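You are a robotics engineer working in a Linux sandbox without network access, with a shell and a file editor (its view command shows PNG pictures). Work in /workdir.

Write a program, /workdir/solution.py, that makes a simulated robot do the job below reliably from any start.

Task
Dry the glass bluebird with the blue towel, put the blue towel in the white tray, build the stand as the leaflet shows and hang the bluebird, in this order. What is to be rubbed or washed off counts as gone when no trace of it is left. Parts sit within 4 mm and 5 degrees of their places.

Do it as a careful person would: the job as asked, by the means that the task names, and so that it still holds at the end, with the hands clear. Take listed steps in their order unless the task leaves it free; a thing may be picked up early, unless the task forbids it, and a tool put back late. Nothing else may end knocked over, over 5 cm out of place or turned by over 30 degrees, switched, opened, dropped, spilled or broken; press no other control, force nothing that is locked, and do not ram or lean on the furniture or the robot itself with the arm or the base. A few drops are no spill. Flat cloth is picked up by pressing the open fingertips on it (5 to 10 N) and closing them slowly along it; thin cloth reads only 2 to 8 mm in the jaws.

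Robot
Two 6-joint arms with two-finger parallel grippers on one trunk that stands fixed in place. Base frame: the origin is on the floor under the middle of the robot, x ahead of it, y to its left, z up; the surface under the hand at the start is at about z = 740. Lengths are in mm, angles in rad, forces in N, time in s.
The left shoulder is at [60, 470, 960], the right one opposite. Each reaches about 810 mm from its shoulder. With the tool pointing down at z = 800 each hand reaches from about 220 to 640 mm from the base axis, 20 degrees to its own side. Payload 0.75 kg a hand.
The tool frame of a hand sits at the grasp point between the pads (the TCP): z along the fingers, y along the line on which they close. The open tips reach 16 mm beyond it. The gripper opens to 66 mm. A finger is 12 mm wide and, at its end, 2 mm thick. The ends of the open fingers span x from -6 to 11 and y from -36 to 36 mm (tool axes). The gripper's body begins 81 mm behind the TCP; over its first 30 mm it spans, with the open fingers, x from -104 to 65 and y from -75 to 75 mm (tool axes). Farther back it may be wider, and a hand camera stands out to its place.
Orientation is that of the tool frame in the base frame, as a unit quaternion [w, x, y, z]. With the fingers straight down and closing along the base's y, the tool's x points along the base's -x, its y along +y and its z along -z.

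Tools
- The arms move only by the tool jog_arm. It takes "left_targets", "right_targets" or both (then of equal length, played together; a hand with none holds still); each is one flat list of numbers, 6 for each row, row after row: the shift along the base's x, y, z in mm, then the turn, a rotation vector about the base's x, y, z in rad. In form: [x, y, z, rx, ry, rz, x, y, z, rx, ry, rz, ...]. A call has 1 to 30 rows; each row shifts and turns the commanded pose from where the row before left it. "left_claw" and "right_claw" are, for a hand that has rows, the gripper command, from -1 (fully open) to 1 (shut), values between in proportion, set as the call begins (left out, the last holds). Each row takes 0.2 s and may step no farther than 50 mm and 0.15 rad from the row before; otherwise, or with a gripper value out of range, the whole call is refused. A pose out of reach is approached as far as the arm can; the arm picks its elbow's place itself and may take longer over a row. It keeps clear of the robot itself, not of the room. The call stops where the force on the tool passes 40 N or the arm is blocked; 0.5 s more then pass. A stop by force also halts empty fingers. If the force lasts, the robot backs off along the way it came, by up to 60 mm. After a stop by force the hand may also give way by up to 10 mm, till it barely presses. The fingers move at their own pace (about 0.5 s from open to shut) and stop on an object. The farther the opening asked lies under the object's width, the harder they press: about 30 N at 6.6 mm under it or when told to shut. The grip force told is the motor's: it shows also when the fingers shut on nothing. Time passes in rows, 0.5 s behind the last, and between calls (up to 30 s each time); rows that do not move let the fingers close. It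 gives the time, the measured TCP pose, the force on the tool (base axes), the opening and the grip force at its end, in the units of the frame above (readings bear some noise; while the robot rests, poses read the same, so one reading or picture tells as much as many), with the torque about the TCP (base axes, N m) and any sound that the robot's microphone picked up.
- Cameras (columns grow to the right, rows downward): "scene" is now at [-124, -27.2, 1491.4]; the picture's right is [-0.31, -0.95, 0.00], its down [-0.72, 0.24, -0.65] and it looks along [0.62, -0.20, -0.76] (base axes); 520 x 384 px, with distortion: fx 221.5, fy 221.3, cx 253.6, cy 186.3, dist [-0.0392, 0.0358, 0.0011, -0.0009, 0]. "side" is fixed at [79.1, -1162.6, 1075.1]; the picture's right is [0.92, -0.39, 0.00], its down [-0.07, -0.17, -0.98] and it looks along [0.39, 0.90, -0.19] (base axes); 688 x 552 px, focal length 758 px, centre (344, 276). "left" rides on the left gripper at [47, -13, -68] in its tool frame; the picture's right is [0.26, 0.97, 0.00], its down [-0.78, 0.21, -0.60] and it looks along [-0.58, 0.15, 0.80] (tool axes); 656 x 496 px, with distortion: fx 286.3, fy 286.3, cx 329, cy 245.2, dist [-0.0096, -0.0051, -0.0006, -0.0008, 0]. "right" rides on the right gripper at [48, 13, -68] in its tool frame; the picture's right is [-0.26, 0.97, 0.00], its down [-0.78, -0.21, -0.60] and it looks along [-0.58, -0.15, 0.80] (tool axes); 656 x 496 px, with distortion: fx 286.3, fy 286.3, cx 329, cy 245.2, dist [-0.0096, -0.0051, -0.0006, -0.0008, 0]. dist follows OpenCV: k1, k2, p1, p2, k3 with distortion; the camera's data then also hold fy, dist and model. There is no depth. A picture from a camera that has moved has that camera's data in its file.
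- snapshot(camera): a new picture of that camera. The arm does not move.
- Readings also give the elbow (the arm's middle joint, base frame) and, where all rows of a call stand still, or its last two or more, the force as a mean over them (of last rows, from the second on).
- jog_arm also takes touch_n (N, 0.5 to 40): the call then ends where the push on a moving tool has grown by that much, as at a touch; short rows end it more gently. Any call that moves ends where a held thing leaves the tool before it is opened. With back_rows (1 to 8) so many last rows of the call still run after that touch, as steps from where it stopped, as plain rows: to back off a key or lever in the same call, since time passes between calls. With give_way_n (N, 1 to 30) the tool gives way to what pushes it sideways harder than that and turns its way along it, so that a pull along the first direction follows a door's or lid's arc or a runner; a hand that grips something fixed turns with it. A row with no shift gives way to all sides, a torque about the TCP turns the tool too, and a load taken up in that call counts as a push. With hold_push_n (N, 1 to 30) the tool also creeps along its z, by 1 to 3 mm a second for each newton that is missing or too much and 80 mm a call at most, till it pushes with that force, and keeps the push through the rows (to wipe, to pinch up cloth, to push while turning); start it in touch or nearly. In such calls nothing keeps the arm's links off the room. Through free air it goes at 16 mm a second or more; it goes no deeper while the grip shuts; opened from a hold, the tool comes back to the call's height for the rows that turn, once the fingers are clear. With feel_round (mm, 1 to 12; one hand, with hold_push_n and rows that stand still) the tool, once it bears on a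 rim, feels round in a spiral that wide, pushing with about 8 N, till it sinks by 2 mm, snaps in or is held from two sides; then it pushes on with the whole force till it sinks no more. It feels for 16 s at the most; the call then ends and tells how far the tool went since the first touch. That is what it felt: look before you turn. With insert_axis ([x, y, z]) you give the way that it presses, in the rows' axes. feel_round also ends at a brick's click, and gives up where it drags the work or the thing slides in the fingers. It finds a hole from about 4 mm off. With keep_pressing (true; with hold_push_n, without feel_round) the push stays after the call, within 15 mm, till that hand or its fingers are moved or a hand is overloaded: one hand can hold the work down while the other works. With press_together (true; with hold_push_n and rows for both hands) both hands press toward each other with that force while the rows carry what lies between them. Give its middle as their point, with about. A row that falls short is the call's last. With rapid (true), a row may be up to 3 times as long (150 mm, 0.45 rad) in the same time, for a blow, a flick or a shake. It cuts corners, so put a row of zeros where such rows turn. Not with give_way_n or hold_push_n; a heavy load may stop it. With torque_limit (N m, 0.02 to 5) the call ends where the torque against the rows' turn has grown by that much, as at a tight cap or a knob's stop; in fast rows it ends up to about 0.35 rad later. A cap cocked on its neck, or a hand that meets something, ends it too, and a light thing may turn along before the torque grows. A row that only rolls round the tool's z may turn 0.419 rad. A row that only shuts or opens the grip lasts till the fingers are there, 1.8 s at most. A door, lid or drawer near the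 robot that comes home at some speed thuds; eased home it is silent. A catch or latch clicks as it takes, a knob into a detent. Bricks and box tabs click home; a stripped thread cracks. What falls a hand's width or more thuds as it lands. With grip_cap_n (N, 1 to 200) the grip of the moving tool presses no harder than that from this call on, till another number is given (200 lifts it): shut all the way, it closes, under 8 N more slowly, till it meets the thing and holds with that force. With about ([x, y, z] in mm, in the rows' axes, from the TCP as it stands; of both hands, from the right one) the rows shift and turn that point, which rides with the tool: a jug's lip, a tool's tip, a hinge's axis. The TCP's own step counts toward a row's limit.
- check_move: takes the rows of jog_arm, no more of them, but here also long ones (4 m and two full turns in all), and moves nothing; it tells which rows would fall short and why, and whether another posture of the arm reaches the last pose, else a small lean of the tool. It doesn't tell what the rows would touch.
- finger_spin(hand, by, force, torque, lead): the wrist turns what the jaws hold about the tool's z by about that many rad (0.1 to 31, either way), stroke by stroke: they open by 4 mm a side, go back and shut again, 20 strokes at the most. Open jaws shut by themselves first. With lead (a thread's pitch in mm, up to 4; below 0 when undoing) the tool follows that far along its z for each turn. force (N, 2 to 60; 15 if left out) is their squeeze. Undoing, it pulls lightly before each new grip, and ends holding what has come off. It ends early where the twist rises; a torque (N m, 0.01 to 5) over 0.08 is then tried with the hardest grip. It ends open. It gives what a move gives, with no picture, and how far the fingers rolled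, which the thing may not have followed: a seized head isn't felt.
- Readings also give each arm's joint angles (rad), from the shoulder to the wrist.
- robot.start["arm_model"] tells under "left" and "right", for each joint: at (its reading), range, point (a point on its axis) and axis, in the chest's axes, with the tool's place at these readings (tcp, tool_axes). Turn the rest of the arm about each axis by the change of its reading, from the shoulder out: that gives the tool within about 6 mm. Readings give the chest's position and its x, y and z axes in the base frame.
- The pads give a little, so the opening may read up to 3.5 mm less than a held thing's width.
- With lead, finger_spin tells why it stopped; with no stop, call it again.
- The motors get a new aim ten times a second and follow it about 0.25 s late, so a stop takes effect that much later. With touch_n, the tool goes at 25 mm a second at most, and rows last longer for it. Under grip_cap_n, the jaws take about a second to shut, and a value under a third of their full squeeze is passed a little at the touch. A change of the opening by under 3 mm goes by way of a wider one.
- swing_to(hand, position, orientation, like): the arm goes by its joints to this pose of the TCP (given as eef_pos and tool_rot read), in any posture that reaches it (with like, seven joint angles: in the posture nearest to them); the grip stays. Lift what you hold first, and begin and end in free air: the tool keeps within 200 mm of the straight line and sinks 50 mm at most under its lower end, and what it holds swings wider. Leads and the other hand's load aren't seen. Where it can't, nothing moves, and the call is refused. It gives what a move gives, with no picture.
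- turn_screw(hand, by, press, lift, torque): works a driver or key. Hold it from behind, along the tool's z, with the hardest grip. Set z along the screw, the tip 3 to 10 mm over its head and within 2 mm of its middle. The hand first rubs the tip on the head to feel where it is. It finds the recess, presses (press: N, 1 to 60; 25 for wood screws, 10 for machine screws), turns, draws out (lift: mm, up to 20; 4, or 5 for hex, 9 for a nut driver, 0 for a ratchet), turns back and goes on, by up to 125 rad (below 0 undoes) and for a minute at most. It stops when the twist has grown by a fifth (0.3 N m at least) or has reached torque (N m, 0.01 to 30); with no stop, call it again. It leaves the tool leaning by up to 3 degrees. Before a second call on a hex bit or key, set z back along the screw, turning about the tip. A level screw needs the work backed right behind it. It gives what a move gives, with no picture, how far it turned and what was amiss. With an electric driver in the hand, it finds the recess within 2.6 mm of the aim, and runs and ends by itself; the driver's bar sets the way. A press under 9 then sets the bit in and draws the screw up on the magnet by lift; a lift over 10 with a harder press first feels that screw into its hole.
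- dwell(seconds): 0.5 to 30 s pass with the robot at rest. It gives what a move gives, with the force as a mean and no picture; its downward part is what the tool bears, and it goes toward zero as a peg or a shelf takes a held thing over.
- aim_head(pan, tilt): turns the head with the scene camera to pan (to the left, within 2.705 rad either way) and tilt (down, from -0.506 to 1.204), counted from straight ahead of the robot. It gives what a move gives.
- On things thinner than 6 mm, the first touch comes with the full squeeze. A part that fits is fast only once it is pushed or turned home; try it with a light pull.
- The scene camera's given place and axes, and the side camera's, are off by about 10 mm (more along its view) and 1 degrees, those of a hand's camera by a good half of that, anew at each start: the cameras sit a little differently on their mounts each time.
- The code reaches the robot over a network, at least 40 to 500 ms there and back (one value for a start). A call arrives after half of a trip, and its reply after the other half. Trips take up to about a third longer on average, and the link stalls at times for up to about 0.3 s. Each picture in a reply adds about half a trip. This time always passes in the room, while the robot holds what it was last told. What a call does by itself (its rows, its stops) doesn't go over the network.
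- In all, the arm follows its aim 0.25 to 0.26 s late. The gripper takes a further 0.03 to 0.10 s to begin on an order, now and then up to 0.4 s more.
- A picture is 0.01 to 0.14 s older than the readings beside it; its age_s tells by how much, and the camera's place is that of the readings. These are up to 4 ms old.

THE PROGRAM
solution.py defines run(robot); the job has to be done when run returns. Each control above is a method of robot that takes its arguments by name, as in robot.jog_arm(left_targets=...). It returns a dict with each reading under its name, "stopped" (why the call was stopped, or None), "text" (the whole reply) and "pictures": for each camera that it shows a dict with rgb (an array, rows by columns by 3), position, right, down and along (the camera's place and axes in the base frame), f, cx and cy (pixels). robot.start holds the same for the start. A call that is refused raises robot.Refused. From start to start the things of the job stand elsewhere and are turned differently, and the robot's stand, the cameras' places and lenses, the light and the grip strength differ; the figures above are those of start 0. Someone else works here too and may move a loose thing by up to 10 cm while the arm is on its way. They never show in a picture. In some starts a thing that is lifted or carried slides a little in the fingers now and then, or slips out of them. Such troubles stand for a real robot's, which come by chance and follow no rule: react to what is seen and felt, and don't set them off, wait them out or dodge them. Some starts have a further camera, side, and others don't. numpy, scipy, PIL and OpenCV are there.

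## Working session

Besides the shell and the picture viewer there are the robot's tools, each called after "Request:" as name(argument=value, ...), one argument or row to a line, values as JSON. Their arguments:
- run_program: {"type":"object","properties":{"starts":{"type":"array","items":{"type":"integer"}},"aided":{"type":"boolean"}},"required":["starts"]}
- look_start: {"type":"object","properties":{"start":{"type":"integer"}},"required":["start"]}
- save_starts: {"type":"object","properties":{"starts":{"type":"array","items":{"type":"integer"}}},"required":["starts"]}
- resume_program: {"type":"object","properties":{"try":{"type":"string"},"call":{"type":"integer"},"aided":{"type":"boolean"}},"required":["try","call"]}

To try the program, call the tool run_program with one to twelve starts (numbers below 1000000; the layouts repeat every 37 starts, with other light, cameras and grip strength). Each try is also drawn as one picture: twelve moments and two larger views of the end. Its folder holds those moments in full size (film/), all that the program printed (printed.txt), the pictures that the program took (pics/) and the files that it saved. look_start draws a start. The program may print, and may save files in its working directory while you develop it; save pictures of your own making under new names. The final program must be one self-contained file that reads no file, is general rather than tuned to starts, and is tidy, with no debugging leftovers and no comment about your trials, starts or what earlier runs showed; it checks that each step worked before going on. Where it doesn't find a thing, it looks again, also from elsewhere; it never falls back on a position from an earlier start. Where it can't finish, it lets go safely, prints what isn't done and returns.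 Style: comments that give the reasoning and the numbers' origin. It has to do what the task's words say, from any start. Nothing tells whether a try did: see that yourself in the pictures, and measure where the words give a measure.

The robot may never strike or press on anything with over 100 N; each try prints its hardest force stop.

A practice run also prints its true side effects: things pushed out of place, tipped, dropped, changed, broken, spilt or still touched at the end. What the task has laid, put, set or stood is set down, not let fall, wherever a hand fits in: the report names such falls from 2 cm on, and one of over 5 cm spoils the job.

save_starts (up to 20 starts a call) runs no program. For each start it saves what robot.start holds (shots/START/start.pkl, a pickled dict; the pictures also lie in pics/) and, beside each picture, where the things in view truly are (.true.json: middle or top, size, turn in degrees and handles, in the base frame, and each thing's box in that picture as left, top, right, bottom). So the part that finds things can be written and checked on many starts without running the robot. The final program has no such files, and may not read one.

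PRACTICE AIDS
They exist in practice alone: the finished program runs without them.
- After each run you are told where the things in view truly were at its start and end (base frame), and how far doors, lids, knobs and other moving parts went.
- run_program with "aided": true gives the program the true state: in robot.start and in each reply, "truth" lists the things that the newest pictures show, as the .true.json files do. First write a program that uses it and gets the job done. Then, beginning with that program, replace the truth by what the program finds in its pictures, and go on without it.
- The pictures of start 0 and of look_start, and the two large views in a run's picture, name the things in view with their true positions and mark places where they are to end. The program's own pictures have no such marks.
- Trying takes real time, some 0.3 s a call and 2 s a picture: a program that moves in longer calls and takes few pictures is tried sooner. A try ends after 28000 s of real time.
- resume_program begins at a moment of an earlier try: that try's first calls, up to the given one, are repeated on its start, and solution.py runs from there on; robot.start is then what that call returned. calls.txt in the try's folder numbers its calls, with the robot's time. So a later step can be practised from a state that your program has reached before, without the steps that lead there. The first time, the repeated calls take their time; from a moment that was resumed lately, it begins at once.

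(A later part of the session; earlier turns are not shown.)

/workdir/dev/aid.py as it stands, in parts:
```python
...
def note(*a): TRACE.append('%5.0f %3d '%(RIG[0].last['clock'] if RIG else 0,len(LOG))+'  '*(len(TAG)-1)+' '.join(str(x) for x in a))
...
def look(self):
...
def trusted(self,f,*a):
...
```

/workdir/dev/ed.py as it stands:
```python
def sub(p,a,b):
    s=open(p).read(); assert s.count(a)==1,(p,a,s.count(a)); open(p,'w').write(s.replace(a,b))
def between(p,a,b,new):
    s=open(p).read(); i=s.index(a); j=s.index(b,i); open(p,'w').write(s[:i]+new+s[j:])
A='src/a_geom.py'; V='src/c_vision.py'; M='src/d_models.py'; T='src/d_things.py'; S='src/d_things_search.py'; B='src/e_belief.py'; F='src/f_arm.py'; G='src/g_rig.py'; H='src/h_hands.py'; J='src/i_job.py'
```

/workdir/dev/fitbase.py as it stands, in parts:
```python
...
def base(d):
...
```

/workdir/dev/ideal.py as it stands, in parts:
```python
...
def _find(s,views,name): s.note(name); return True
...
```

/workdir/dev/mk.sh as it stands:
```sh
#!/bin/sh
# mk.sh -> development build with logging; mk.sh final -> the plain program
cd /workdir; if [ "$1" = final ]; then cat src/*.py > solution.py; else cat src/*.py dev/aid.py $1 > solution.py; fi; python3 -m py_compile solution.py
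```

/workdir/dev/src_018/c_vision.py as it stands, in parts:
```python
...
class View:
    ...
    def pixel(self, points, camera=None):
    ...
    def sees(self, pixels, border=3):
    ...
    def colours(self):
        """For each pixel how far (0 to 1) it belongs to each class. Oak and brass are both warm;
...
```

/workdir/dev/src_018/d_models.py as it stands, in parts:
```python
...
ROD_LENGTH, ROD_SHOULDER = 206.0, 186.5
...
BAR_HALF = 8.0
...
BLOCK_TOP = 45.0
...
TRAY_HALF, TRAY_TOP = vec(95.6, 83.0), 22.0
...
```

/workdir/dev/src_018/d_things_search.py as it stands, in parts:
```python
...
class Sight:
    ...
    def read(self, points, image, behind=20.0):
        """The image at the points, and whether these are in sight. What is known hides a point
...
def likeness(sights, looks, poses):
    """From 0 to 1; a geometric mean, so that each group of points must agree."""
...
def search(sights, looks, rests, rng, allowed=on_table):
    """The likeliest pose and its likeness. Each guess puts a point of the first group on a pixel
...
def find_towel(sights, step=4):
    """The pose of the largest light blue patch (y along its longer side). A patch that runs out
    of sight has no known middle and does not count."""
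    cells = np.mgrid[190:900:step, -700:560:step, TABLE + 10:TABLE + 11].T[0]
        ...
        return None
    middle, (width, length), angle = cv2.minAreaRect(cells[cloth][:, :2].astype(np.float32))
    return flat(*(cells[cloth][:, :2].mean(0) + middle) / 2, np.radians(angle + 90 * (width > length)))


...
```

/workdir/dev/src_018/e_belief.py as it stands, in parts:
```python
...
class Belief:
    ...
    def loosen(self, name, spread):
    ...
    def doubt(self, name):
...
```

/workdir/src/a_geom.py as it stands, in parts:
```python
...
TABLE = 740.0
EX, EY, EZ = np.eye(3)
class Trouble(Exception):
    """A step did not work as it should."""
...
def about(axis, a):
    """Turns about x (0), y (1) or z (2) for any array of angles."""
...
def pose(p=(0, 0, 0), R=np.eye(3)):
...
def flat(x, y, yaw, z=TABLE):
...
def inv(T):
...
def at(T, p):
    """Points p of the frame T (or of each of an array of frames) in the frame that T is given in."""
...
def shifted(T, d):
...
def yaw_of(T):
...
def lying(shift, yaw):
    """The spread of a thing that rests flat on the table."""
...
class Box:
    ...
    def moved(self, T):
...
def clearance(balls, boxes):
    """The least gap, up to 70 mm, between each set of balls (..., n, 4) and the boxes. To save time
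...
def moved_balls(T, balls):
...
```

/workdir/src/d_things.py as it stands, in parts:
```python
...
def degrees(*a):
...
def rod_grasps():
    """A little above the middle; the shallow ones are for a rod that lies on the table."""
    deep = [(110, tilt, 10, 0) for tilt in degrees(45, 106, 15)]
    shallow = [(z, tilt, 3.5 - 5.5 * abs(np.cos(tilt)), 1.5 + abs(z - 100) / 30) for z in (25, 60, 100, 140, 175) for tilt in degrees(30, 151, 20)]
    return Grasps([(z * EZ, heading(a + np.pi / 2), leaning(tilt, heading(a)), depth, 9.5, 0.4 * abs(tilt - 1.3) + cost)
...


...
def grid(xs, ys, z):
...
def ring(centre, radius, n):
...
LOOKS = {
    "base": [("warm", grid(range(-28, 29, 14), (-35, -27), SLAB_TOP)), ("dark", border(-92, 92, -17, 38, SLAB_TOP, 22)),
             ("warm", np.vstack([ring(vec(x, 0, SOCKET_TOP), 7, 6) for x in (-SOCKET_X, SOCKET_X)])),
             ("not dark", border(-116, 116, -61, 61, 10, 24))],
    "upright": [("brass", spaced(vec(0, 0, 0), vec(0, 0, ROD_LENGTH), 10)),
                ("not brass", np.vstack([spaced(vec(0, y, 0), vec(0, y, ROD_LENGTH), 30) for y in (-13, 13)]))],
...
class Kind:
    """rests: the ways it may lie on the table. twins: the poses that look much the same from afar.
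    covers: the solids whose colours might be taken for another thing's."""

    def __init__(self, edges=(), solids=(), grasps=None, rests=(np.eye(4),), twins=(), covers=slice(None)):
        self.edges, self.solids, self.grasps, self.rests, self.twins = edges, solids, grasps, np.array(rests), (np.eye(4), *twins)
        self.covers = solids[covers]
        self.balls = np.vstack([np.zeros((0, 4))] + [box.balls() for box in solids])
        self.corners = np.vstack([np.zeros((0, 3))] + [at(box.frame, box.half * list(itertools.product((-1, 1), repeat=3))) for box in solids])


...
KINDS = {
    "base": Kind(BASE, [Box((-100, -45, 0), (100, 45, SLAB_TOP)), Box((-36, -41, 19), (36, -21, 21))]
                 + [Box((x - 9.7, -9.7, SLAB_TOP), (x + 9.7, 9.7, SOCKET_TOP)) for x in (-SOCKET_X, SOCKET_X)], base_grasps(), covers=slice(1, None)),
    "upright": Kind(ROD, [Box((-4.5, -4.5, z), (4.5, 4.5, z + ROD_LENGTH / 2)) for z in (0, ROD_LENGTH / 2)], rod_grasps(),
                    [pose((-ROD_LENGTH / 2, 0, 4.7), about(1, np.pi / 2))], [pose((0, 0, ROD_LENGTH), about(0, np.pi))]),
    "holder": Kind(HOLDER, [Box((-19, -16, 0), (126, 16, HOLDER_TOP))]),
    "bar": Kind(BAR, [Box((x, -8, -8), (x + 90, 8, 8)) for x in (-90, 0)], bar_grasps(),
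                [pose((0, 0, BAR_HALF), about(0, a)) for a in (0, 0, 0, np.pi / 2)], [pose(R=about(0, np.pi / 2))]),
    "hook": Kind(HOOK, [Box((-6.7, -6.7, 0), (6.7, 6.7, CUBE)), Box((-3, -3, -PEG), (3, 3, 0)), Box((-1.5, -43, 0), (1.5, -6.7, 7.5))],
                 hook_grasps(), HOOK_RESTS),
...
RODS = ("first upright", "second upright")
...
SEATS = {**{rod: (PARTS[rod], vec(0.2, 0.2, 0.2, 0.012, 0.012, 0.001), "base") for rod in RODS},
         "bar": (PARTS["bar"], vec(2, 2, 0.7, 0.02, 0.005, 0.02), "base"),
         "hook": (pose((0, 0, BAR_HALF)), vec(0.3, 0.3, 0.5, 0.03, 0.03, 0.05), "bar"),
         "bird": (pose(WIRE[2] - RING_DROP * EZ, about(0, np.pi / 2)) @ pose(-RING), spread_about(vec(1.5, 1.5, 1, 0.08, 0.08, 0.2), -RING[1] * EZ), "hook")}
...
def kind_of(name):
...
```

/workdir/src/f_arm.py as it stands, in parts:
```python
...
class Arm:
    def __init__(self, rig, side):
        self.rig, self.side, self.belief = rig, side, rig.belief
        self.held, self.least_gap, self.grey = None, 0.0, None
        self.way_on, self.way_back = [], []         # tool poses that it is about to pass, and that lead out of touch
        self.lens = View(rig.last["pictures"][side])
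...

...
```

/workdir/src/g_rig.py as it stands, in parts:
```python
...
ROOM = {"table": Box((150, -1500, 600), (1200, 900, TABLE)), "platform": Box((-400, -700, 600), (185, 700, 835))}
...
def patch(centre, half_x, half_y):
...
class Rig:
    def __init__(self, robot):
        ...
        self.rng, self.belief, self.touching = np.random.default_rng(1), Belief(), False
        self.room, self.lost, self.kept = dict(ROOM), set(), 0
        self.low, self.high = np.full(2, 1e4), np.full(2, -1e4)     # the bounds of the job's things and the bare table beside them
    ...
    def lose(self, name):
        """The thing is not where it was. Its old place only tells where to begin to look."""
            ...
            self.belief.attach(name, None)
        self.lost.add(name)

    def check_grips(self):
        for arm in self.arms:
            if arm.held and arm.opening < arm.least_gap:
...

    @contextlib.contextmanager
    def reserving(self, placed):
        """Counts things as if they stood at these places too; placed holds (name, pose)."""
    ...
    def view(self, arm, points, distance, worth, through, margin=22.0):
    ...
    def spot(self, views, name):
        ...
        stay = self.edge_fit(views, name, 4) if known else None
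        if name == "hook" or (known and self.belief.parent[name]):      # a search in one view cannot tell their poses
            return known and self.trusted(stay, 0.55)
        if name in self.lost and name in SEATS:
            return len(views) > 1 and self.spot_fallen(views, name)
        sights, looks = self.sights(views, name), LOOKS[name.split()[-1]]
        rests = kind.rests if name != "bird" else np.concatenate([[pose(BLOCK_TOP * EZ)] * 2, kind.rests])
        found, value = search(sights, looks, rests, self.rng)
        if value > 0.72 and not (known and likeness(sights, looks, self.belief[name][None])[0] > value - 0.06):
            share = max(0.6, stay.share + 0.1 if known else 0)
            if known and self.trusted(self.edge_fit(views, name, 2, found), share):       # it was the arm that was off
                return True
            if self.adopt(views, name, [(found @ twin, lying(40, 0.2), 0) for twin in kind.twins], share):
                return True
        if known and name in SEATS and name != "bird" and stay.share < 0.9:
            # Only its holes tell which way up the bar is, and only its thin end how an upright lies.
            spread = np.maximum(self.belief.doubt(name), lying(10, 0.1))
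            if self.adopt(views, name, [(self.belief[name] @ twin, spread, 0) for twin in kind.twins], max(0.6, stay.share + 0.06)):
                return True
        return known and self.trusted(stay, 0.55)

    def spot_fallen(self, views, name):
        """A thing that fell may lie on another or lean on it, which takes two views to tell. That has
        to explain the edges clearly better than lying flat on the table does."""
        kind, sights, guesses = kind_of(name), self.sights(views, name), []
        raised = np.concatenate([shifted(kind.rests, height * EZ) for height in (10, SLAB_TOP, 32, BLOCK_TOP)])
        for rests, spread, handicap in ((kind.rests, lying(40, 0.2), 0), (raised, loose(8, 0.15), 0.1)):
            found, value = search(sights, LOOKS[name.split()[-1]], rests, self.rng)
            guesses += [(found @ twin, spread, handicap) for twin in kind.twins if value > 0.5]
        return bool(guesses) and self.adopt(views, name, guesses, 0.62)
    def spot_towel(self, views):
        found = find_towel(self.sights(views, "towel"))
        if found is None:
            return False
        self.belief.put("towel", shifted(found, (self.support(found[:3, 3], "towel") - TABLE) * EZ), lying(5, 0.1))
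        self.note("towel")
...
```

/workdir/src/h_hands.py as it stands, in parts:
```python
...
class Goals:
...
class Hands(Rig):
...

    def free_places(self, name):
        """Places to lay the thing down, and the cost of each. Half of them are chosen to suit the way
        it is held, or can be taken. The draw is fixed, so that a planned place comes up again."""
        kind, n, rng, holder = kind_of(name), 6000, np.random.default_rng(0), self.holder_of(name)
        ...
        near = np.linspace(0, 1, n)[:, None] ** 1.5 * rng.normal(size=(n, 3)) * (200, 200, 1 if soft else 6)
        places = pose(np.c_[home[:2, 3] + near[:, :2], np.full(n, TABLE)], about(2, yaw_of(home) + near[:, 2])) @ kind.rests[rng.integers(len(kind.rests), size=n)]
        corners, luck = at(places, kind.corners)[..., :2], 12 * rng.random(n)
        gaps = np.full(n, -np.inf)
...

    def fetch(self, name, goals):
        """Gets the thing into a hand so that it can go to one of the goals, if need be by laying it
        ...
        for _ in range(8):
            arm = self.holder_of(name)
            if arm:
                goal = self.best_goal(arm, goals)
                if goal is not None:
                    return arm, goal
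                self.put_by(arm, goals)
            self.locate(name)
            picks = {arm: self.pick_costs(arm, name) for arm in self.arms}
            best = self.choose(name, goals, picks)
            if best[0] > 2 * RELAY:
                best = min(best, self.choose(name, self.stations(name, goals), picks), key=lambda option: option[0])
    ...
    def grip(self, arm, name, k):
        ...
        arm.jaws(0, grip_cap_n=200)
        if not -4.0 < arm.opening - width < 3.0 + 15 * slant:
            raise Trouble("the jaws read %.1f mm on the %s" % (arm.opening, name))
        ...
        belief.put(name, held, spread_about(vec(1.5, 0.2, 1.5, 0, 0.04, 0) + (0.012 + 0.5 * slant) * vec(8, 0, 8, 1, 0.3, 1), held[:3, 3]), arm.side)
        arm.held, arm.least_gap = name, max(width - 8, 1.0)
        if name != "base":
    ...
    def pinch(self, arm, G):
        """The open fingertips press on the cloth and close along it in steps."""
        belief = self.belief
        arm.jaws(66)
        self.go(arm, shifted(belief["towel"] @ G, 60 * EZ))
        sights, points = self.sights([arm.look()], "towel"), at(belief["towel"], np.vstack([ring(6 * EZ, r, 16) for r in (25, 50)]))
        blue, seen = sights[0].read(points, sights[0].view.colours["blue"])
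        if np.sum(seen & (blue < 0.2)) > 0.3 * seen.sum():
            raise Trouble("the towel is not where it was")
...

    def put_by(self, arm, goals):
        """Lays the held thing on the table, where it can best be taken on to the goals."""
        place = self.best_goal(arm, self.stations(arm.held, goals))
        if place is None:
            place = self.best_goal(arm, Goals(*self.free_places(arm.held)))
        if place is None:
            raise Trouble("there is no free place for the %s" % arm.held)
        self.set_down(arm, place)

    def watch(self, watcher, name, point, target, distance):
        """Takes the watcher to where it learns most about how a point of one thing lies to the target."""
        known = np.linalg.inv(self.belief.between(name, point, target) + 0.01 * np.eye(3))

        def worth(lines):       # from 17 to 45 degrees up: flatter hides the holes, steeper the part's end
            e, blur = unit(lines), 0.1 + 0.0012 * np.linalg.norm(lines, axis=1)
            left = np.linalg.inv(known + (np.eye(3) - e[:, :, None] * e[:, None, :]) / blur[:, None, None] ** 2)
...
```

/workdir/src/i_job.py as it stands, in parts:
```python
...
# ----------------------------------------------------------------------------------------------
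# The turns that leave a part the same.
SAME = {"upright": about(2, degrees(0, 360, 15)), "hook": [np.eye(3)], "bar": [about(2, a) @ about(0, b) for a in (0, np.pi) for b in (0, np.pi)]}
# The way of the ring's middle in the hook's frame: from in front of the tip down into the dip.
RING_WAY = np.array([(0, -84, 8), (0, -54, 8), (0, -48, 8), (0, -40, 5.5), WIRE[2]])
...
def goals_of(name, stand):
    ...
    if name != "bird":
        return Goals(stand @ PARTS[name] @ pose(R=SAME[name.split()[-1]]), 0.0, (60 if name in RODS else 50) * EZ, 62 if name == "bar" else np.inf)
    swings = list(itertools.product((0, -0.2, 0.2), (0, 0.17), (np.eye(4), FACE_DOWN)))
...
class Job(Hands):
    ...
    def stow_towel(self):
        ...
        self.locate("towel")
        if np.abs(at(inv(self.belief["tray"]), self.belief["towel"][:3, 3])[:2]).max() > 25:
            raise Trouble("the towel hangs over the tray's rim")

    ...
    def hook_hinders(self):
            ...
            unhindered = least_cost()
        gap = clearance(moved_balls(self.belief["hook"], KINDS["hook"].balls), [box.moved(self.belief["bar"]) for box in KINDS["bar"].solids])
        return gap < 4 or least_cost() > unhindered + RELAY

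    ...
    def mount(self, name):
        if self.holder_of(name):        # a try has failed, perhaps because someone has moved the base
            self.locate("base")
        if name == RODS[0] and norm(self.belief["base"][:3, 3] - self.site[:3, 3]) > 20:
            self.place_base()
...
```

View /workdir/dev/m.png

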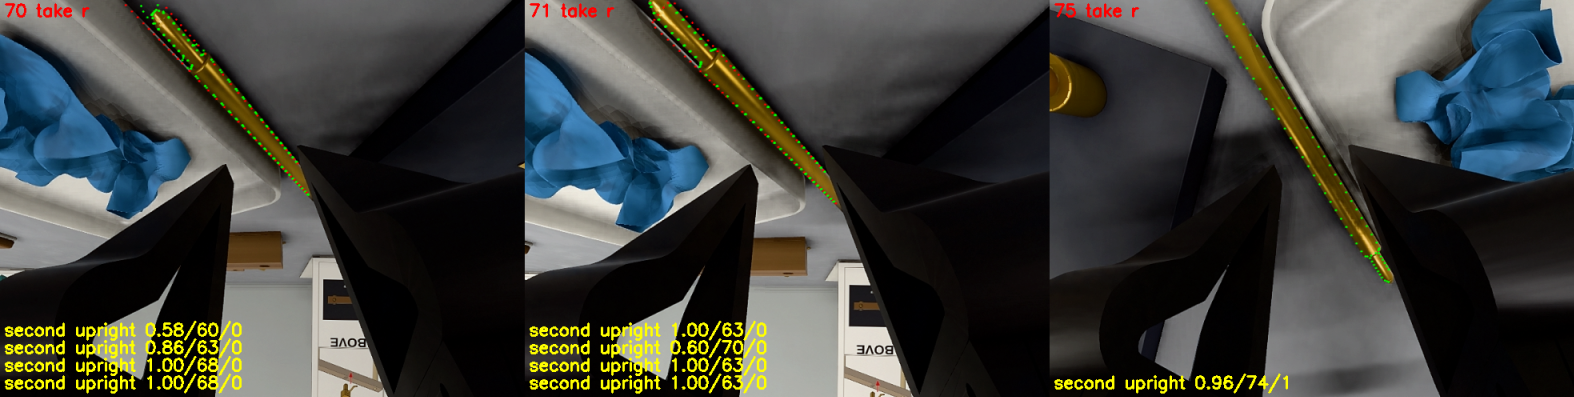

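```bash
cd /workdir && grep '|bird|' /tmp/grips.txt | cut -d'|' -f3 | sort -n | tr '\n' ' '; echo; grep -h -A8 'take . base' runs/01[78]*/trace.txt | grep -o 'gap [0-9.]*' | sort -u | tr '\n' ' '; echo; cat > /tmp/e.py <<'EOF'
exec(open('dev/ed.py').read())
# symmetry turns live in Kind
sub(T,'''    """rests: the ways it may lie on the table. twins: the poses that look much the same from afar.
    covers: the solids whose colours might be taken for another thing's."""

    def __init__(self, edges=(), solids=(), grasps=None, rests=(np.eye(4),), twins=(), covers=slice(None)):
        self.edges, self.solids, self.grasps, self.rests, self.twins = edges, solids, grasps, np.array(rests), (np.eye(4), *twins)
        self.covers = solids[covers]
''','''    """rests: the ways it may lie on the table. same: the turns that leave it the same. twins: the
    poses that only look so from afar. covers: the solids whose colours might be taken for another thing's."""

    def __init__(self, edges=(), solids=(), grasps=None, rests=(np.eye(4),), same=(np.eye(3),), twins=(), covers=slice(None)):
        self.edges, self.solids, self.grasps, self.rests, self.twins = edges, solids, grasps, np.array(rests), (np.eye(4), *twins)
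        self.same, self.covers = pose(R=np.array(same)), solids[covers]
''')
sub(T,'''about(1, np.pi / 2))], [pose((0, 0, ROD_LENGTH), about(0, np.pi))]),''','''about(1, np.pi / 2))], about(2, degrees(0, 360, 15)), [pose((0, 0, ROD_LENGTH), about(0, np.pi))]),''')
sub(T,'''                [pose((0, 0, BAR_HALF), about(0, a)) for a in (0, 0, 0, np.pi / 2)], [pose(R=about(0, np.pi / 2))]),''',
'''                [pose((0, 0, BAR_HALF), about(0, a)) for a in (0, 0, 0, np.pi / 2)],
                [about(2, a) @ about(0, b) for a in (0, np.pi) for b in (0, np.pi)], [pose(R=about(0, np.pi / 2))]),''')
between(J,'# The turns that leave a part the same.','# The way of the ring','')
sub(J,'pose(R=SAME[name.split()[-1]])','kind_of(name).same')
sub(H,'''        places = pose(np.c_[home[:2, 3] + near[:, :2], np.full(n, TABLE)], about(2, yaw_of(home) + near[:, 2])) @ kind.rests[rng.integers(len(kind.rests), size=n)]
''','''        places = pose(np.c_[home[:2, 3] + near[:, :2], np.full(n, TABLE + drop)], about(2, yaw_of(home) + near[:, 2]))
        places = places @ rng.choice(kind.rests, n) @ rng.choice(kind.same, n)
''')
sub(H,'''    def free_places(self, name):
        """Places to lay the thing down, and the cost of each. Half of them are chosen to suit the way
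        it is held, or can be taken. The draw is fixed, so that a planned place comes up again."""''','''    def free_places(self, name, drop=0.0):
        """Places to lay the thing down (drop over the table), and the cost of each. Half of them are chosen to
        suit the way it is held, or can be taken. The draw is fixed, so that a planned place comes up again."""''')
between(H,'    def put_by(self','    def watch(','''    def put_by(self, arm, goals):
        """Lays the held thing on the table, where it can best be taken on to the goals. If the
        fingertips would meet the table first, it is let go a few millimetres above it."""
        name = arm.held
        place = self.best_goal(arm, self.stations(name, goals))
        if place is not None:
            return self.set_down(arm, place)
        for drop in (0, 4, 9, 16):
            place = self.best_goal(arm, Goals(*self.free_places(name, drop)))
            if place is not None:
                self.set_down(arm, place)
                return self.lose(name)
        raise Trouble("there is no free place for the %s" % name)

''')
# rods
sub(T,'''    """A little above the middle; the shallow ones are for a rod that lies on the table."""''','''    """A little above the middle. The shallow ones are for a rod that lies on the table; held far from
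    its middle, that swings down between the pads."""''')
sub(T,'1.5 + abs(z - 100) / 30) for z in (25, 60, 100, 140, 175)','1.5 + ((z - 100) / 22) ** 2) for z in (35, 70, 100, 130, 165)')
sub(H,'''        if not -4.0 < arm.opening - width < 3.0 + 15 * slant:''','''        if not -4.0 < arm.opening - width < (3.0 if name == "base" else 1.9):''')
sub(H,'''        arm.held, arm.least_gap = name, max(width - 8, 1.0)''','''        arm.held, arm.least_gap, arm.setbacks = name, max(width - 8, 1.0), 0''')
sub(F,'''        self.held, self.least_gap, self.grey = None, 0.0, None
''','''        self.held, self.least_gap, self.setbacks, self.grey = None, 0.0, 0, None
''')
sub(J,'''        if self.holder_of(name):        # a try has failed, perhaps because someone has moved the base
            self.locate("base")
''','''        arm = self.holder_of(name)
        if arm:         # a try has failed: someone may have moved the base, or at the third time the hold is at fault
            arm.setbacks += 1
            self.locate("base")
            if arm.setbacks >= 3:
                self.put_by(arm, goals_of(name, self.belief["base"]))
''')
# neighbours
sub(G,'self.room, self.lost, self.kept = dict(ROOM), set(), 0','self.room, self.lost, self.strayed, self.kept, self.cloth = dict(ROOM), set(), set(), 0, None')
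sub(G,'''        self.lost.add(name)

''','''        self.lost.add(name)
        self.strayed.add(name)

''')
sub(H,'''            self.locate(name)
            picks = {arm''','''            self.locate(name)
            if name in self.strayed or self.failed[name].any():
                self.check_neighbours(name)
            picks = {arm''')
sub(H,'''    def fetch(self, name, goals):''','''    def check_neighbours(self, name):
        """A falling thing or a groping hand may have pushed the tray or the base."""
        for other in {"tray", "base"} - {name}:
            if self.gap(name, other) < 45:
                self.belief.loosen(other, lying(10, 0.08))
                self.locate(other)

    def fetch(self, name, goals):''')
sub(H,'{"tray", "base"} - {name}','("tray", "base")')
sub(G,'''    @contextlib.contextmanager
    def reserving(''','''    def gap(self, name, other):
        return clearance(moved_balls(self.belief[name], kind_of(name).balls), [box.moved(self.belief[other]) for box in kind_of(other).solids])

    @contextlib.contextmanager
    def reserving(''')
sub(J,'''        gap = clearance(moved_balls(self.belief["hook"], KINDS["hook"].balls), [box.moved(self.belief["bar"]) for box in KINDS["bar"].solids])
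        return gap < 4 or''','''        return self.gap("hook", "bar") < 4 or''')
# spot
sub(G,'''        if name == "hook" or (known and self.belief.parent[name]):      # a search in one view cannot tell their poses
            return known and self.trusted(stay, 0.55)
        if name in self.lost and name in SEATS:
            return len(views) > 1 and self.spot_fallen(views, name)
        sights, looks = self.sights(views, name), LOOKS[name.split()[-1]]
        rests = kind.rests if name != "bird" else np.concatenate([[pose(BLOCK_TOP * EZ)] * 2, kind.rests])
        found, value = search(sights, looks, rests, self.rng)
        if value > 0.72 and not (known and likeness(sights, looks, self.belief[name][None])[0] > value - 0.06):
            share = max(0.6, stay.share + 0.1 if known else 0)
            if known and self.trusted(self.edge_fit(views, name, 2, found), share):       # it was the arm that was off
                return True
            if self.adopt(views, name, [(found @ twin, lying(40, 0.2), 0) for twin in kind.twins], share):
                return True
        if known and name in SEATS and name != "bird" and stay.share < 0.9:
            # Only its holes tell which way up the bar is, and only its thin end how an upright lies.
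            spread = np.maximum(self.belief.doubt(name), lying(10, 0.1))
            if self.adopt(views, name, [(self.belief[name] @ twin, spread, 0) for twin in kind.twins], max(0.6, stay.share + 0.06)):
                return True
        return known and self.trusted(stay, 0.55)
''','''        if name == "hook" or (known and self.belief.parent[name]):      # a search in one view cannot tell their poses
            return known and self.trusted(stay, 0.55)
        if name in self.lost and name in SEATS:
            return len(views) > 1 and self.spot_fallen(views, name)
        if not known:
            return self.spot_anew(views, name, None)
        corners, stick = at(self.belief[name], kind.corners), name in ("bar", *RODS)
        if not (stick and corners[:, 2].mean() > TABLE + 12) and self.spot_anew(views, name, stay):
            return True
        # Only its holes tell which way up the bar is, and only its two ends which way an upright lies.
        if stick and stay.share < 0.9 and (name == "bar" or views[-1].sees(views[-1].pixel(corners)).all()):
            spread = np.maximum(self.belief.doubt(name), lying(10, 0.1))
            if self.adopt(views, name, [(self.belief[name] @ twin, spread, 0) for twin in kind.twins], max(0.6, stay.share + 0.06)):
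                return True
        return self.trusted(stay, 0.55)

    def spot_anew(self, views, name, stay):
        """Searches for a thing that lies flat. A new place has to fit clearly better than the old one, whose fit is stay."""
        kind, sights, looks = kind_of(name), self.sights(views, name), LOOKS[name.split()[-1]]
        rests = kind.rests if name != "bird" else np.concatenate([[pose(BLOCK_TOP * EZ)] * 2, kind.rests])
        found, value = search(sights, looks, rests, self.rng)
        if value <= 0.72 or (stay and likeness(sights, looks, self.belief[name][None])[0] > value - 0.06):
            return False
        share = max(0.6, stay.share + 0.1 if stay else 0)
        if stay and self.trusted(self.edge_fit(views, name, 2, found), share):       # it was the arm that was off
            return True
        return self.adopt(views, name, [(found @ twin, lying(40, 0.2), 0) for twin in kind.twins], share)
''')
# towel
sub(S,'''    """The pose of the largest light blue patch (y along its longer side). A patch that runs out
    of sight has no known middle and does not count."""''','''    """Points all over the largest light blue patch. One that runs out of sight has no known middle
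    and does not count."""''')
sub(S,'''    middle, (width, length), angle = cv2.minAreaRect(cells[cloth][:, :2].astype(np.float32))
    return flat(*(cells[cloth][:, :2].mean(0) + middle) / 2, np.radians(angle + 90 * (width > length)))
''','''    return cells[cloth]
''')
sub(G,'''        found = find_towel(self.sights(views, "towel"))
        if found is None:
            return False
''','''        """The towel's frame has y along its longer side."""
        self.cloth = find_towel(self.sights(views, "towel"))
        if self.cloth is None:
            return False
        middle, (width, length), angle = cv2.minAreaRect(self.cloth[:, :2].astype(np.float32))
        found = flat(*(self.cloth[:, :2].mean(0) + middle) / 2, np.radians(angle + 90 * (width > length)))
''')
sub(H,'''        sights, points = self.sights([arm.look()], "towel"), at(belief["towel"], np.vstack([ring(6 * EZ, r, 16) for r in (25, 50)]))
        blue, seen = sights[0].read(points, sights[0].view.colours["blue"])
''','''        sight, = self.sights([arm.look()], "towel")
        blue, seen = sight.read(self.cloth, sight.view.colours["blue"])
''')
sub(J,'''        if np.abs(at(inv(self.belief["tray"]), self.belief["towel"][:3, 3])[:2]).max() > 25:
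''','''        if np.any(np.abs(at(inv(self.belief["tray"]), self.cloth)[:, :2]) > TRAY_HALF, axis=1).mean() > 0.04:
''')
sub(J,'''        belief = self.belief
        tour = at(''','''        belief, seat = self.belief, pose(BLOCK_TOP * EZ)
        self.free_hands()
        if "towel" not in self.lost:        # a fallen towel may hide the bird
            self.locate("bird")
            if belief["bird"][2, 2] < 0.99:     # it has been tipped
                self.set_down(*self.fetch("bird", Goals([belief["block"] @ seat])))
        tour = at(''')
sub(J,'''belief, seat = self.belief, pose(BLOCK_TOP * EZ)''','belief = self.belief')
sub(J,'belief["block"] @ seat','shifted(belief["block"], BLOCK_TOP * EZ)')
EOF
python3 /tmp/e.py && cat >> dev/aid.py <<'EOF'
_spot_towel=Job.spot_towel
def spot_towel(self,v):
    r=_spot_towel(self,v)
    if r and 'tray' in self.belief.value: note('cloth',len(self.cloth)*16,'outside %.3f'%np.any(np.abs(at(inv(self.belief["tray"]), self.cloth)[:, :2]) > TRAY_HALF, axis=1).mean(),at(inv(self.belief['tray']),self.belief['towel'][:3,3]))
    return r
Job.spot_towel=spot_towel
EOF
grep -n "SAME\|^def pose" -r src dev/*.py | grep -v src_018 | head; sed -n '/^def pose/,/^def /p' src/a_geom.py
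```

```text
27.2 41.4 43.6 43.9 43.9 44.0 44.1 44.1 44.1 44.2 44.2 44.2 44.3 44.3 44.4 44.4 44.4 44.4 44.5 44.6 44.7 
gap 17.2 gap 17.4 gap 17.5 gap 17.7 gap 17.9 gap 18.0 gap 18.1 gap 18.3 gap 18.5 gap 18.6 gap 18.7 gap 18.8 gap 19.0 gap 19.1 gap 31.3 gap 31.4 gap 31.5 gap 31.6 gap 32.1 gap 32.2 gap 32.4 gap 32.7 gap 32.8 gap 32.9 
src/a_geom.py:62:def pose(p=(0, 0, 0), R=np.eye(3)):
def pose(p=(0, 0, 0), R=np.eye(3)):
    p, R = np.asarray(p, float), np.asarray(R, float)
    T = np.zeros(np.broadcast_shapes(p.shape[:-1], R.shape[:-2]) + (4, 4))
    T[..., :3, :3], T[..., :3, 3], T[..., 3, 3] = R, p, 1
    return T


def flat(x, y, yaw, z=TABLE):
```

```bash
cd /workdir && python3 - <<'EOF'
exec(open('dev/ed.py').read())
sub(H,'(3.0 if name == "base" else 1.9)','1.9')
EOF
sh dev/mk.sh && (timeout 500 python3 dev/feas.py rod drop 60 2>&1 | tail -4 & timeout 560 python3 dev/ideal.py 2 10 2>&1 | tail -6; wait)
```

```text
  File "SRC", line 2142, in pinch
  File "/workdir/dev/ideal.py", line 39, in read
    def read(s,p,i): return np.ones(len(p)),np.ones(len(p),bool)
                                    ~~~^^^
TypeError: object of type 'NoneType' has no len()
   clock 17 cpu 0 takes Ltowel stand (533,82;81)
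36 018_start64 mid [585. -79. 745.] yaw -64 up [-1.  0.  0.] reach 654 pick 17.7 holder:5
48 018_start43 mid [590. -93. 745.] yaw 10 up [-1.  0.  0.] reach 651 pick 3.6 base:25 leaflet:27
55 018_start64 mid [489.  -4. 745.] yaw 88 up [-1.  0.  0.] reach 633 pick inf base:2
second upright drop n 60 pickable 0.88 direct 0.73 fetchable 0.85 pick cost quartiles [2.86 3.42 4.79 5.83] 30s
```

```bash
cd /workdir && cat dev/ideal.py; cat dev/feas.py
```

```text
# the whole program on an ideal robot with no vision: tests planning only. usage: ideal.py LAYOUTS...  (trace in dev/ideal/L.txt)
exec(open('/workdir/dev/sim.py').read())
import traceback
LAG_WIDTH[:]=0; LAG_SAG[:]=0; LAG_LOCAL[:]=1e-6; ARM_ERROR[:]=0
class Ideal(FakeRobot):
    def __init__(s):
        super().__init__(); s.now={k:v for k,v in s.start.items() if k!='pictures'}; s.width=0; s.T={}
        for h in SHOULDER: s.place(h,HOME[h])
        s.start={**s.now,'pictures':s.start['pictures']}
        s.mount={h:inv(read_pose(pickle.load(open('/workdir/shots/0/start.pkl','rb')),h))@View(s.start['pictures'][h]).told for h in SHOULDER}
        s.start['pictures']={h:s.snapshot(h)['pictures'][h] for h in SHOULDER}
    def place(s,h,T):
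        s.T[h]=T; x,y,z,w=Rotation.from_matrix(T[:3,:3]).as_quat(); s.now[h+'_eef_pos']=T[:3,3]; s.now[h+'_tool_rot']=[w,x,y,z]
    def jog_arm(s,**a):
        for h in SHOULDER:
            for r in np.reshape(a.get(h+'_targets',[]),(-1,6)):
                assert norm(r[:3])<=50 and norm(r[3:])<=.15
                s.place(h,nudged(s.T[h],r)); s.now['clock']+=.2
            if h+'_claw' in a: s.now[h+'_finger_gap']=max(33*(1-a[h+'_claw']),s.width if a[h+'_claw']==1 else 0)
        s.now['clock']+=.8
        return {**s.now,'stopped':None,'text':''}
    def snapshot(s,camera):
        C=s.T[camera]@s.mount[camera]; s.now['clock']+=.5
        return {'pictures':{camera:{**s.start['pictures'][camera],'position':C[:3,3],'right':C[:3,0],'down':C[:3,1],'along':C[:3,2]}}}
FakeRobot=Ideal
src=open('/workdir/dev/aid.py').read()
Arm.look=lambda self: (self.rig.robot.now.update(clock=self.rig.robot.now['clock']+.5),type('V',(),dict(name=self.side+' camera',camera=self.belief[self.side+' camera']))())[1]
Job.survey=lambda s:None
def _find(s,views,name): s.note(name); return True
Job.find=Job.spot=_find; Job.match=lambda *a:True; Job.check_hold=lambda *a:True; Job.keep=lambda s,v:(setattr(v,'number',1e9),v)[1]
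Job.wet_panes=lambda s:0; Job.edge_fit=lambda *a:type('F',(),dict(count=0,share=0,logs=[]))()
Belief.between=lambda s,*a:np.eye(3)*.1
_take=Job.take
def take(s,arm,name,k):
    G=kind_of(name).grasps; s.robot.width=G.widths[G.hold[k]]; _take(s,arm,name,k)
Job.take=take
class S:
    view=type('V',(),dict(colours={'blue':0}))
    def read(s,p,i): return np.ones(len(p)),np.ones(len(p),bool)
Job.sights=lambda *a:[S()]
_l=Arm.line
def l(s,*p,**k): _l(s,*[shifted(T,4*EZ) if s.held=='bird' and s.rig.touching and T[2,3]<s.tool[2,3]-10 else T for T in p],**k)
Arm.line=l
_view=Job.view
def view(s,arm,*a,**k):
    v=_view(s,arm,*a,**k)
    if v is None: note('NO VIEW',arm.side)
    elif TAG[-1]=='line_up':
        d=v.camera[:3,3]-a[0].mean(0); note('watch from %.0f az %.0f el %.0f'%(norm(d),np.degrees(np.arctan2(d[1],d[0])),np.degrees(np.arcsin(d[2]/norm(d)))))
    return v
Job.view=view
_look0=Arm.look; _line0=Arm.line
exec(src); Arm.look=_look0; Arm.line=_line0
os.makedirs('/workdir/dev/ideal',exist_ok=True)
_Job=Job
for s in map(int,sys.argv[1:]):
    Job=_Job; job=make(s); TRACE.clear(); RIG[:]=[job]; CALLS.clear(); TAG[:]=['']; t0=time.time(); Job=lambda r:job
    print('== layout',s,flush=True)
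    try: _run(None)
    except Exception: traceback.print_exc()
    open('/workdir/dev/ideal/%d.txt'%s,'w').write('\n'.join(TRACE)+'\n')
    print('   clock %.0f cpu %.0f takes'%(job.last['clock'],time.time()-t0),' '.join(t.split()[3]+t.split()[4] for t in TRACE if t.split()[2]=='take'),'stand',sh(job.belief['base']),flush=True)
# offline: how often can a part be fetched after a random move or drop.  feas.py PART MODE N
exec(open('/workdir/dev/sim.py').read())
CACHE='/workdir/dev/states.pkl'
if not os.path.exists(CACHE):
    S={}
    for f in sorted(glob.glob('/workdir/runs/01[678]*/log.pkl')):
        L=load(f); run=f.split('/')[-2]
        for n in SEATS:
            for i,l in enumerate(L):
                if n in l['held'] and (n!='hook' or l['parent']['bar']=='base') and (n!='bar' or l['parent'][RODS[1]]=='base'):
                    S[run,n]={k:L[i-1][k] for k in ('value','parent','slot','P','joints')}; break
    pickle.dump(S,open(CACHE,'wb'))
S=load(CACHE)
def state(key):
    job=Job(FakeRobot()); b=job.belief; l=S[key]
    b.value=dict(l['value']); b.parent=dict(l['parent']); b.slot=dict(l['slot']); b.P=l['P'].astype(float)
    for arm in job.arms: b.joints[arm.side]=inverse(arm.side,HOME[arm.side])
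    for n in job.things(): job.note(n)
    job.low[1]=min(job.low[1],b['block'][1,3]-685)
    return job,b
def sample(job,name,mode,rng):
    b=job.belief; kind=kind_of(name); home=b[name]; mid=kind.corners.mean(0)
    for _ in range(1000):
        if mode=='move':
            T=pose(home[:3,3]+rng.uniform(40,100)*heading(rng.uniform(0,7)),about(2,rng.normal()*.15)@home[:3,:3])
            if name=='hook' and T[2,3]>760: T=pose(vec(*T[:2,3],TABLE),about(2,rng.uniform(0,7)))@kind.rests[0]
        else:
            goal=goals_of(name,b['base']).poses[0]; s=rng.random()
            p=(1-s)*at(home,mid)+s*at(goal,mid)+rng.normal(size=3)*(70 if name in RODS else 45)
            T=flat(0,0,rng.uniform(0,7))@kind.rests[rng.integers(len(kind.rests))]
            T=shifted(T,(p-at(T,mid))*(1,1,0))
        if at(T,kind.corners)[:,0].min()>230 and clearance(moved_balls(T,kind.balls),job.obstacles((name,'table')))>(8 if mode=='move' else 0): return T
def cost_of(job,name):
    goals=goals_of(name,job.belief['base']); picks={a:job.pick_costs(a,name) for a in job.arms}
    least=min(c.min() for c,_ in picks.values()); best=job.choose(name,goals,picks)[0]; direct=best
    if best>2*RELAY and np.isfinite(least): best=min(best,job.choose(name,job.stations(name,goals),picks)[0])
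    return least,direct,best
def gaps(job,name):
    B=moved_balls(job.belief[name],kind_of(name).balls)
    g={n:float(clearance(B,[x.moved(job.belief[n]) for x in kind_of(n).solids])) for n in job.things() if n!=name}
    return ' '.join('%s:%.0f'%(n,v) for n,v in g.items() if v<35)
if __name__=='__main__':
    name={'rod':RODS[1]}.get(sys.argv[1],sys.argv[1]); mode=sys.argv[2]; rng=np.random.default_rng(5); out=[]; t0=time.time()
    keys=[k for k in S if k[1]==name]
    for i in range(int(sys.argv[3])):
        key=keys[i%len(keys)]; job,b=state(key); T=sample(job,name,mode,rng)
        if T is None: continue
        b.put(name,T,lying(1,.01)); job.note(name); c=cost_of(job,name); out.append(c)
        if not np.isfinite(c[2]):
            m=at(T,kind_of(name).corners.mean(0))
            print(i,key[0],'mid',m.round(),'yaw %.0f'%np.degrees(yaw_of(T)),'up',T[2,:3].round(1),'reach %.0f'%min(norm((m-SHOULDER[s])[:2]) for s in SHOULDER),'pick %.1f'%c[0],gaps(job,name),flush=True)
    o=np.array(out); print(name,mode,'n',len(o),'pickable %.2f direct %.2f fetchable %.2f'%tuple(np.isfinite(o).mean(0)),'pick cost quartiles',np.percentile(o[np.isfinite(o[:,0]),0],(25,50,75,90)),'%.0fs'%(time.time()-t0))
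```

```bash
cd /workdir && python3 - <<'EOF'
exec(open('dev/ed.py').read())
sub('dev/ideal.py',"def _find(s,views,name): s.note(name); return True","def _find(s,views,name): s.note(name); s.cloth=at(s.belief['towel'],grid((-20,20),(-20,20),0)); return True")
EOF
(timeout 560 python3 dev/ideal.py 2 2>&1 | tail -6 & timeout 560 python3 dev/ideal.py 10 2>&1 | tail -6; wait); sh dev/mk.sh
```

```text
== layout 2
   clock 541 cpu 30 takes Ltowel Rtowel Rbase Rfirst Rsecond Rbar Rhook Rhook Lbird stand (382,-93;167)
== layout 10
   clock 564 cpu 48 takes Ltowel Rtowel Rbase Lbase Rfirst Rsecond Rhook Rbar Rhook Lbird stand (407,-5;178)
```

Request:
run_program(
  starts=[207,213,214,215,217,220,187,195,204,192,196,193],
)

```text
start 207: the program ran to its end; ended at 756 s after 344 calls; force stops 0; side effects: none; picture: runs/020_start207/film.png
truly, at the start (base frame, mm): blue towel middle [333.0, 0.0, 748.0], its own corners [[266.0, 81.0, 746.0], [266.0, -82.0, 750.0], [405.0, -70.0, 748.0], [405.0, 71.0, 755.0]], 83% lying open; glass bluebird middle [441.0, 170.0, 787.0], turned -90.0 degrees; dish top [345.0, -259.0, 744.0], turned -86.0 degrees; slate stand base middle [519.0, -5.0, 757.0], turned 84.0 degrees; brass upright middle [545.0, -230.0, 847.0], turned -90.0 degrees; brass upright middle [545.0, -280.0, 847.0], turned -90.0 degrees; oak cross bar middle [496.0, -254.0, 748.0], turned -80.0 degrees; brass hook middle [571.0, -184.0, 746.0], turned -55.0 degrees; white tray middle [345.0, -259.0, 752.0], turned -86.0 degrees
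truly, at the end (base frame, mm): blue towel middle [345.0, -278.0, 759.0], its own corners [[297.0, -343.0, 774.0], [367.0, -344.0, 771.0], [378.0, -207.0, 781.0], [295.0, -261.0, 794.0]], 37% lying open; glass bluebird middle [410.0, -24.0, 867.0], turned 160.0 degrees; dish top [345.0, -259.0, 744.0], turned -86.0 degrees; slate stand base middle [398.0, -54.0, 757.0], turned 161.0 degrees; brass upright middle [327.0, -28.0, 847.0], turned -49.0 degrees; brass upright middle [468.0, -78.0, 847.0], turned -153.0 degrees; oak cross bar middle [398.0, -52.0, 938.0], turned -20.0 degrees; brass hook middle [404.0, -34.0, 943.0], turned 160.0 degrees; heart case middle [325.0, -605.0, 748.0], turned -90.0 degrees; wax pot middle [420.0, -605.0, 748.0], turned -90.0 degrees; mailer left inner wall middle [390.0, -733.0, 741.0], turned to 0.0 degrees (shut 90.0, open 0.0); buffer middle [510.0, -605.0, 748.0], turned -90.0 degrees; mailer left wall top middle [390.0, -773.0, 741.0], turned to 0.0 degrees (shut 90.0, open 0.0); mailer left front ear middle [295.0, -828.0, 741.0], turned to -0.0 degrees (shut 90.0, open 0.0); mailer left outer wall middle [390.0, -814.0, 741.0], turned to -0.0 degrees (shut 90.0, open 0.0); white tray middle [345.0, -259.0, 752.0], turned -86.0 degrees
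truly, parts that move: mailer left inner wall turns from 90 (shut) to 0 (open) degrees: 0 at the start, 0 to 0 on the way, 0 at the end; mailer left wall top turns from 90 (shut) to 0 (open) degrees: 0 at the start, 0 to 0 on the way, 0 at the end; mailer left outer wall turns from 90 (shut) to 0 (open) degrees: -0 at the start, -0 to -0 on the way, -0 at the end; mailer left front ear turns from 90 (shut) to 0 (open) degrees: -0 at the start, -0 to -0 on the way, -0 at the end; light switch rocker turns from -7 (shut) to 7 (open) degrees: 7 at the start, 7 to 7 on the way, 7 at the end
clock 755.7 looks 98

start 213: the program ran to its end; ended at 858 s after 423 calls; force stops 0; side effects: none; picture: runs/020_start213/film.png
truly, at the start (base frame, mm): blue towel middle [383.0, 50.0, 748.0], its own corners [[316.0, 131.0, 746.0], [316.0, -32.0, 750.0], [455.0, -20.0, 748.0], [455.0, 121.0, 755.0]], 83% lying open; glass bluebird middle [491.0, 220.0, 787.0], turned -90.0 degrees; dish top [375.0, -163.0, 744.0], turned -92.0 degrees; slate stand base middle [551.0, 5.0, 757.0], turned -97.0 degrees; brass upright middle [595.0, -180.0, 847.0], turned -90.0 degrees; brass upright middle [595.0, -230.0, 847.0], turned -90.0 degrees; oak cross bar middle [540.0, -272.0, 748.0], turned -85.0 degrees; brass hook middle [594.0, -318.0, 746.0], turned -126.0 degrees; mailer left front ear middle [345.0, -778.0, 741.0], turned to -0.0 degrees (shut 90.0, open 0.0); mailer left wall top middle [440.0, -723.0, 741.0], turned to 0.0 degrees (shut 90.0, open 0.0); mailer left inner wall middle [440.0, -683.0, 741.0], turned to 0.0 degrees (shut 90.0, open 0.0); mailer left outer wall middle [440.0, -764.0, 741.0], turned to -0.0 degrees (shut 90.0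, open 0.0); heart case middle [375.0, -555.0, 748.0], turned -90.0 degrees; mailer front wall middle [344.0, -900.0, 741.0], turned to -0.0 degrees (shut 90.0, open 0.0); wax pot middle [470.0, -555.0, 748.0], turned -90.0 degrees; mailer left back ear middle [535.0, -778.0, 741.0], turned to 0.0 degrees (shut 90.0, open 0.0)
truly, at the end (base frame, mm): blue towel middle [382.0, -166.0, 757.0], its own corners [[436.0, -211.0, 748.0], [432.0, -95.0, 767.0], [328.0, -125.0, 750.0], [330.0, -226.0, 780.0]], 45% lying open; glass bluebird middle [491.0, 220.0, 787.0], turned -90.0 degrees; dish top [375.0, -163.0, 744.0], turned -92.0 degrees; slate stand base middle [551.0, 5.0, 757.0], turned -97.0 degrees; brass upright middle [542.0, -69.0, 847.0], turned -140.0 degrees; brass upright middle [560.0, 79.0, 847.0], turned -108.0 degrees; oak cross bar middle [552.0, 5.0, 938.0], turned -97.0 degrees; brass hook middle [461.0, -370.0, 747.0], turned 86.0 degrees; heart case middle [375.0, -555.0, 748.0], turned -90.0 degrees; wax pot middle [470.0, -555.0, 748.0], turned -90.0 degrees; mailer left inner wall middle [440.0, -683.0, 741.0], turned to 0.0 degrees (shut 90.0, open 0.0); mailer left wall top middle [440.0, -723.0, 741.0], turned to 0.0 degrees (shut 90.0, open 0.0); mailer left front ear middle [345.0, -778.0, 741.0], turned to -0.0 degrees (shut 90.0, open 0.0); mailer left outer wall middle [440.0, -764.0, 741.0], turned to -0.0 degrees (shut 90.0, open 0.0); buffer middle [560.0, -555.0, 748.0], turned -90.0 degrees; mailer left back ear middle [535.0, -778.0, 741.0], turned to 0.0 degrees (shut 90.0, open 0.0)
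truly, parts that move: mailer left front ear turns from 90 (shut) to 0 (open) degrees: -0 at the start, -0 to -0 on the way, -0 at the end; mailer left wall top turns from 90 (shut) to 0 (open) degrees: 0 at the start, 0 to 0 on the way, 0 at the end; mailer left inner wall turns from 90 (shut) to 0 (open) degrees: 0 at the start, 0 to 0 on the way, 0 at the end; mailer left outer wall turns from 90 (shut) to 0 (open) degrees: -0 at the start, -0 to -0 on the way, -0 at the end; mailer front wall turns from 90 (shut) to 0 (open) degrees: -0 at the start, -0 to -0 on the way, -0 at the end; mailer left back ear turns from 90 (shut) to 0 (open) degrees: 0 at the start, 0 to 0 on the way, 0 at the end; light switch rocker turns from -7 (shut) to 7 (open) degrees: 7 at the start, 7 to 7 on the way, 7 at the end; mailer left lid wing turns from 90 (shut) to 0 (open) degrees: 0 at the start, 0 to 0 on the way, 0 at the end
Trouble: the hook is not where it was
Trouble: the hook slipped out of the right hand
Trouble: the jaws read 26.9 mm on the hook
Trouble: the hook is not where it was
Trouble: the hook is not where it was
Trouble: the hook sticks 5 mm above its seat
Trouble: the hook sticks 5 mm above its seat
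Trouble: the hook sticks 6 mm above its seat
Not done: fit the hook; hang the bluebird.
clock 858.1 looks 113

start 214: the program ran to its end; ended at 654 s after 332 calls; force stops 0; side effects: none; picture: runs/020_start214/film.png
truly, at the start (base frame, mm): blue towel middle [333.0, 0.0, 748.0], its own corners [[266.0, 81.0, 746.0], [266.0, -82.0, 750.0], [405.0, -71.0, 748.0], [405.0, 71.0, 755.0]], 83% lying open; glass bluebird middle [441.0, 170.0, 787.0], turned -90.0 degrees; dish top [364.0, -218.0, 744.0], turned 10.0 degrees; slate stand base middle [510.0, 14.0, 757.0], turned -85.0 degrees; brass upright middle [545.0, -230.0, 847.0], turned -90.0 degrees; brass upright middle [545.0, -280.0, 847.0], turned -90.0 degrees; oak cross bar middle [537.0, -438.0, 748.0], turned -46.0 degrees; brass hook middle [618.0, -366.0, 746.0], turned -107.0 degrees; mailer left inner wall middle [390.0, -733.0, 741.0], turned to 0.0 degrees (shut 90.0, open 0.0); mailer left wall top middle [390.0, -773.0, 741.0], turned to 0.0 degrees (shut 90.0, open 0.0); heart case middle [325.0, -605.0, 748.0], turned -90.0 degrees; mailer left front ear middle [294.0, -829.0, 741.0], turned to -0.0 degrees (shut 90.0, open 0.0); mailer left outer wall middle [390.0, -814.0, 741.0], turned to -0.0 degrees (shut 90.0, open 0.0); wax pot middle [420.0, -605.0, 748.0], turned -90.0 degrees; mailer left back ear middle [485.0, -829.0, 741.0], turned to 0.0 degrees (shut 90.0, open 0.0); buffer middle [510.0, -605.0, 748.0], turned -90.0 degrees
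truly, at the end (base frame, mm): blue towel middle [383.0, -214.0, 762.0], its own corners [[445.0, -255.0, 782.0], [444.0, -182.0, 780.0], [312.0, -197.0, 771.0], [340.0, -258.0, 804.0]], 34% lying open; glass bluebird middle [479.0, 14.0, 867.0], turned -86.0 degrees; dish top [364.0, -218.0, 744.0], turned 10.0 degrees; slate stand base middle [511.0, 14.0, 757.0], turned -85.0 degrees; brass upright middle [517.0, -61.0, 847.0], turned 2.0 degrees; brass upright middle [504.0, 88.0, 847.0], turned -116.0 degrees; oak cross bar middle [510.0, 14.0, 938.0], turned 95.0 degrees; brass hook middle [491.0, 13.0, 943.0], turned -85.0 degrees; heart case middle [325.0, -605.0, 748.0], turned -90.0 degrees; wax pot middle [420.0, -605.0, 748.0], turned -90.0 degrees; mailer left inner wall middle [390.0, -733.0, 741.0], turned to 0.0 degrees (shut 90.0, open 0.0); buffer middle [510.0, -605.0, 748.0], turned -90.0 degrees; mailer left wall top middle [390.0, -773.0, 741.0], turned to 0.0 degrees (shut 90.0, open 0.0); mailer left front ear middle [294.0, -829.0, 741.0], turned to -0.0 degrees (shut 90.0, open 0.0); mailer left outer wall middle [390.0, -814.0, 741.0], turned to -0.0 degrees (shut 90.0, open 0.0); mailer left back ear middle [485.0, -829.0, 741.0], turned to 0.0 degrees (shut 90.0, open 0.0)
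truly, parts that move: mailer left inner wall turns from 90 (shut) to 0 (open) degrees: 0 at the start, 0 to 0 on the way, 0 at the end; mailer left wall top turns from 90 (shut) to 0 (open) degrees: 0 at the start, 0 to 0 on the way, 0 at the end; mailer left front ear turns from 90 (shut) to 0 (open) degrees: -0 at the start, -0 to -0 on the way, -0 at the end; mailer left outer wall turns from 90 (shut) to 0 (open) degrees: -0 at the start, -0 to -0 on the way, -0 at the end; mailer left back ear turns from 90 (shut) to 0 (open) degrees: 0 at the start, 0 to 0 on the way, 0 at the end; light switch rocker turns from -7 (shut) to 7 (open) degrees: 7 at the start, 7 to 7 on the way, 7 at the end; mailer left lid wing turns from 90 (shut) to 0 (open) degrees: 0 at the start, 0 to 0 on the way, 0 at the end
Trouble: the second upright sticks 6 mm above its seat
clock 653.8 looks 97

start 215: the program ran to its end; ended at 858 s after 394 calls; force stops 0; side effects: none; picture: runs/020_start215/film.png
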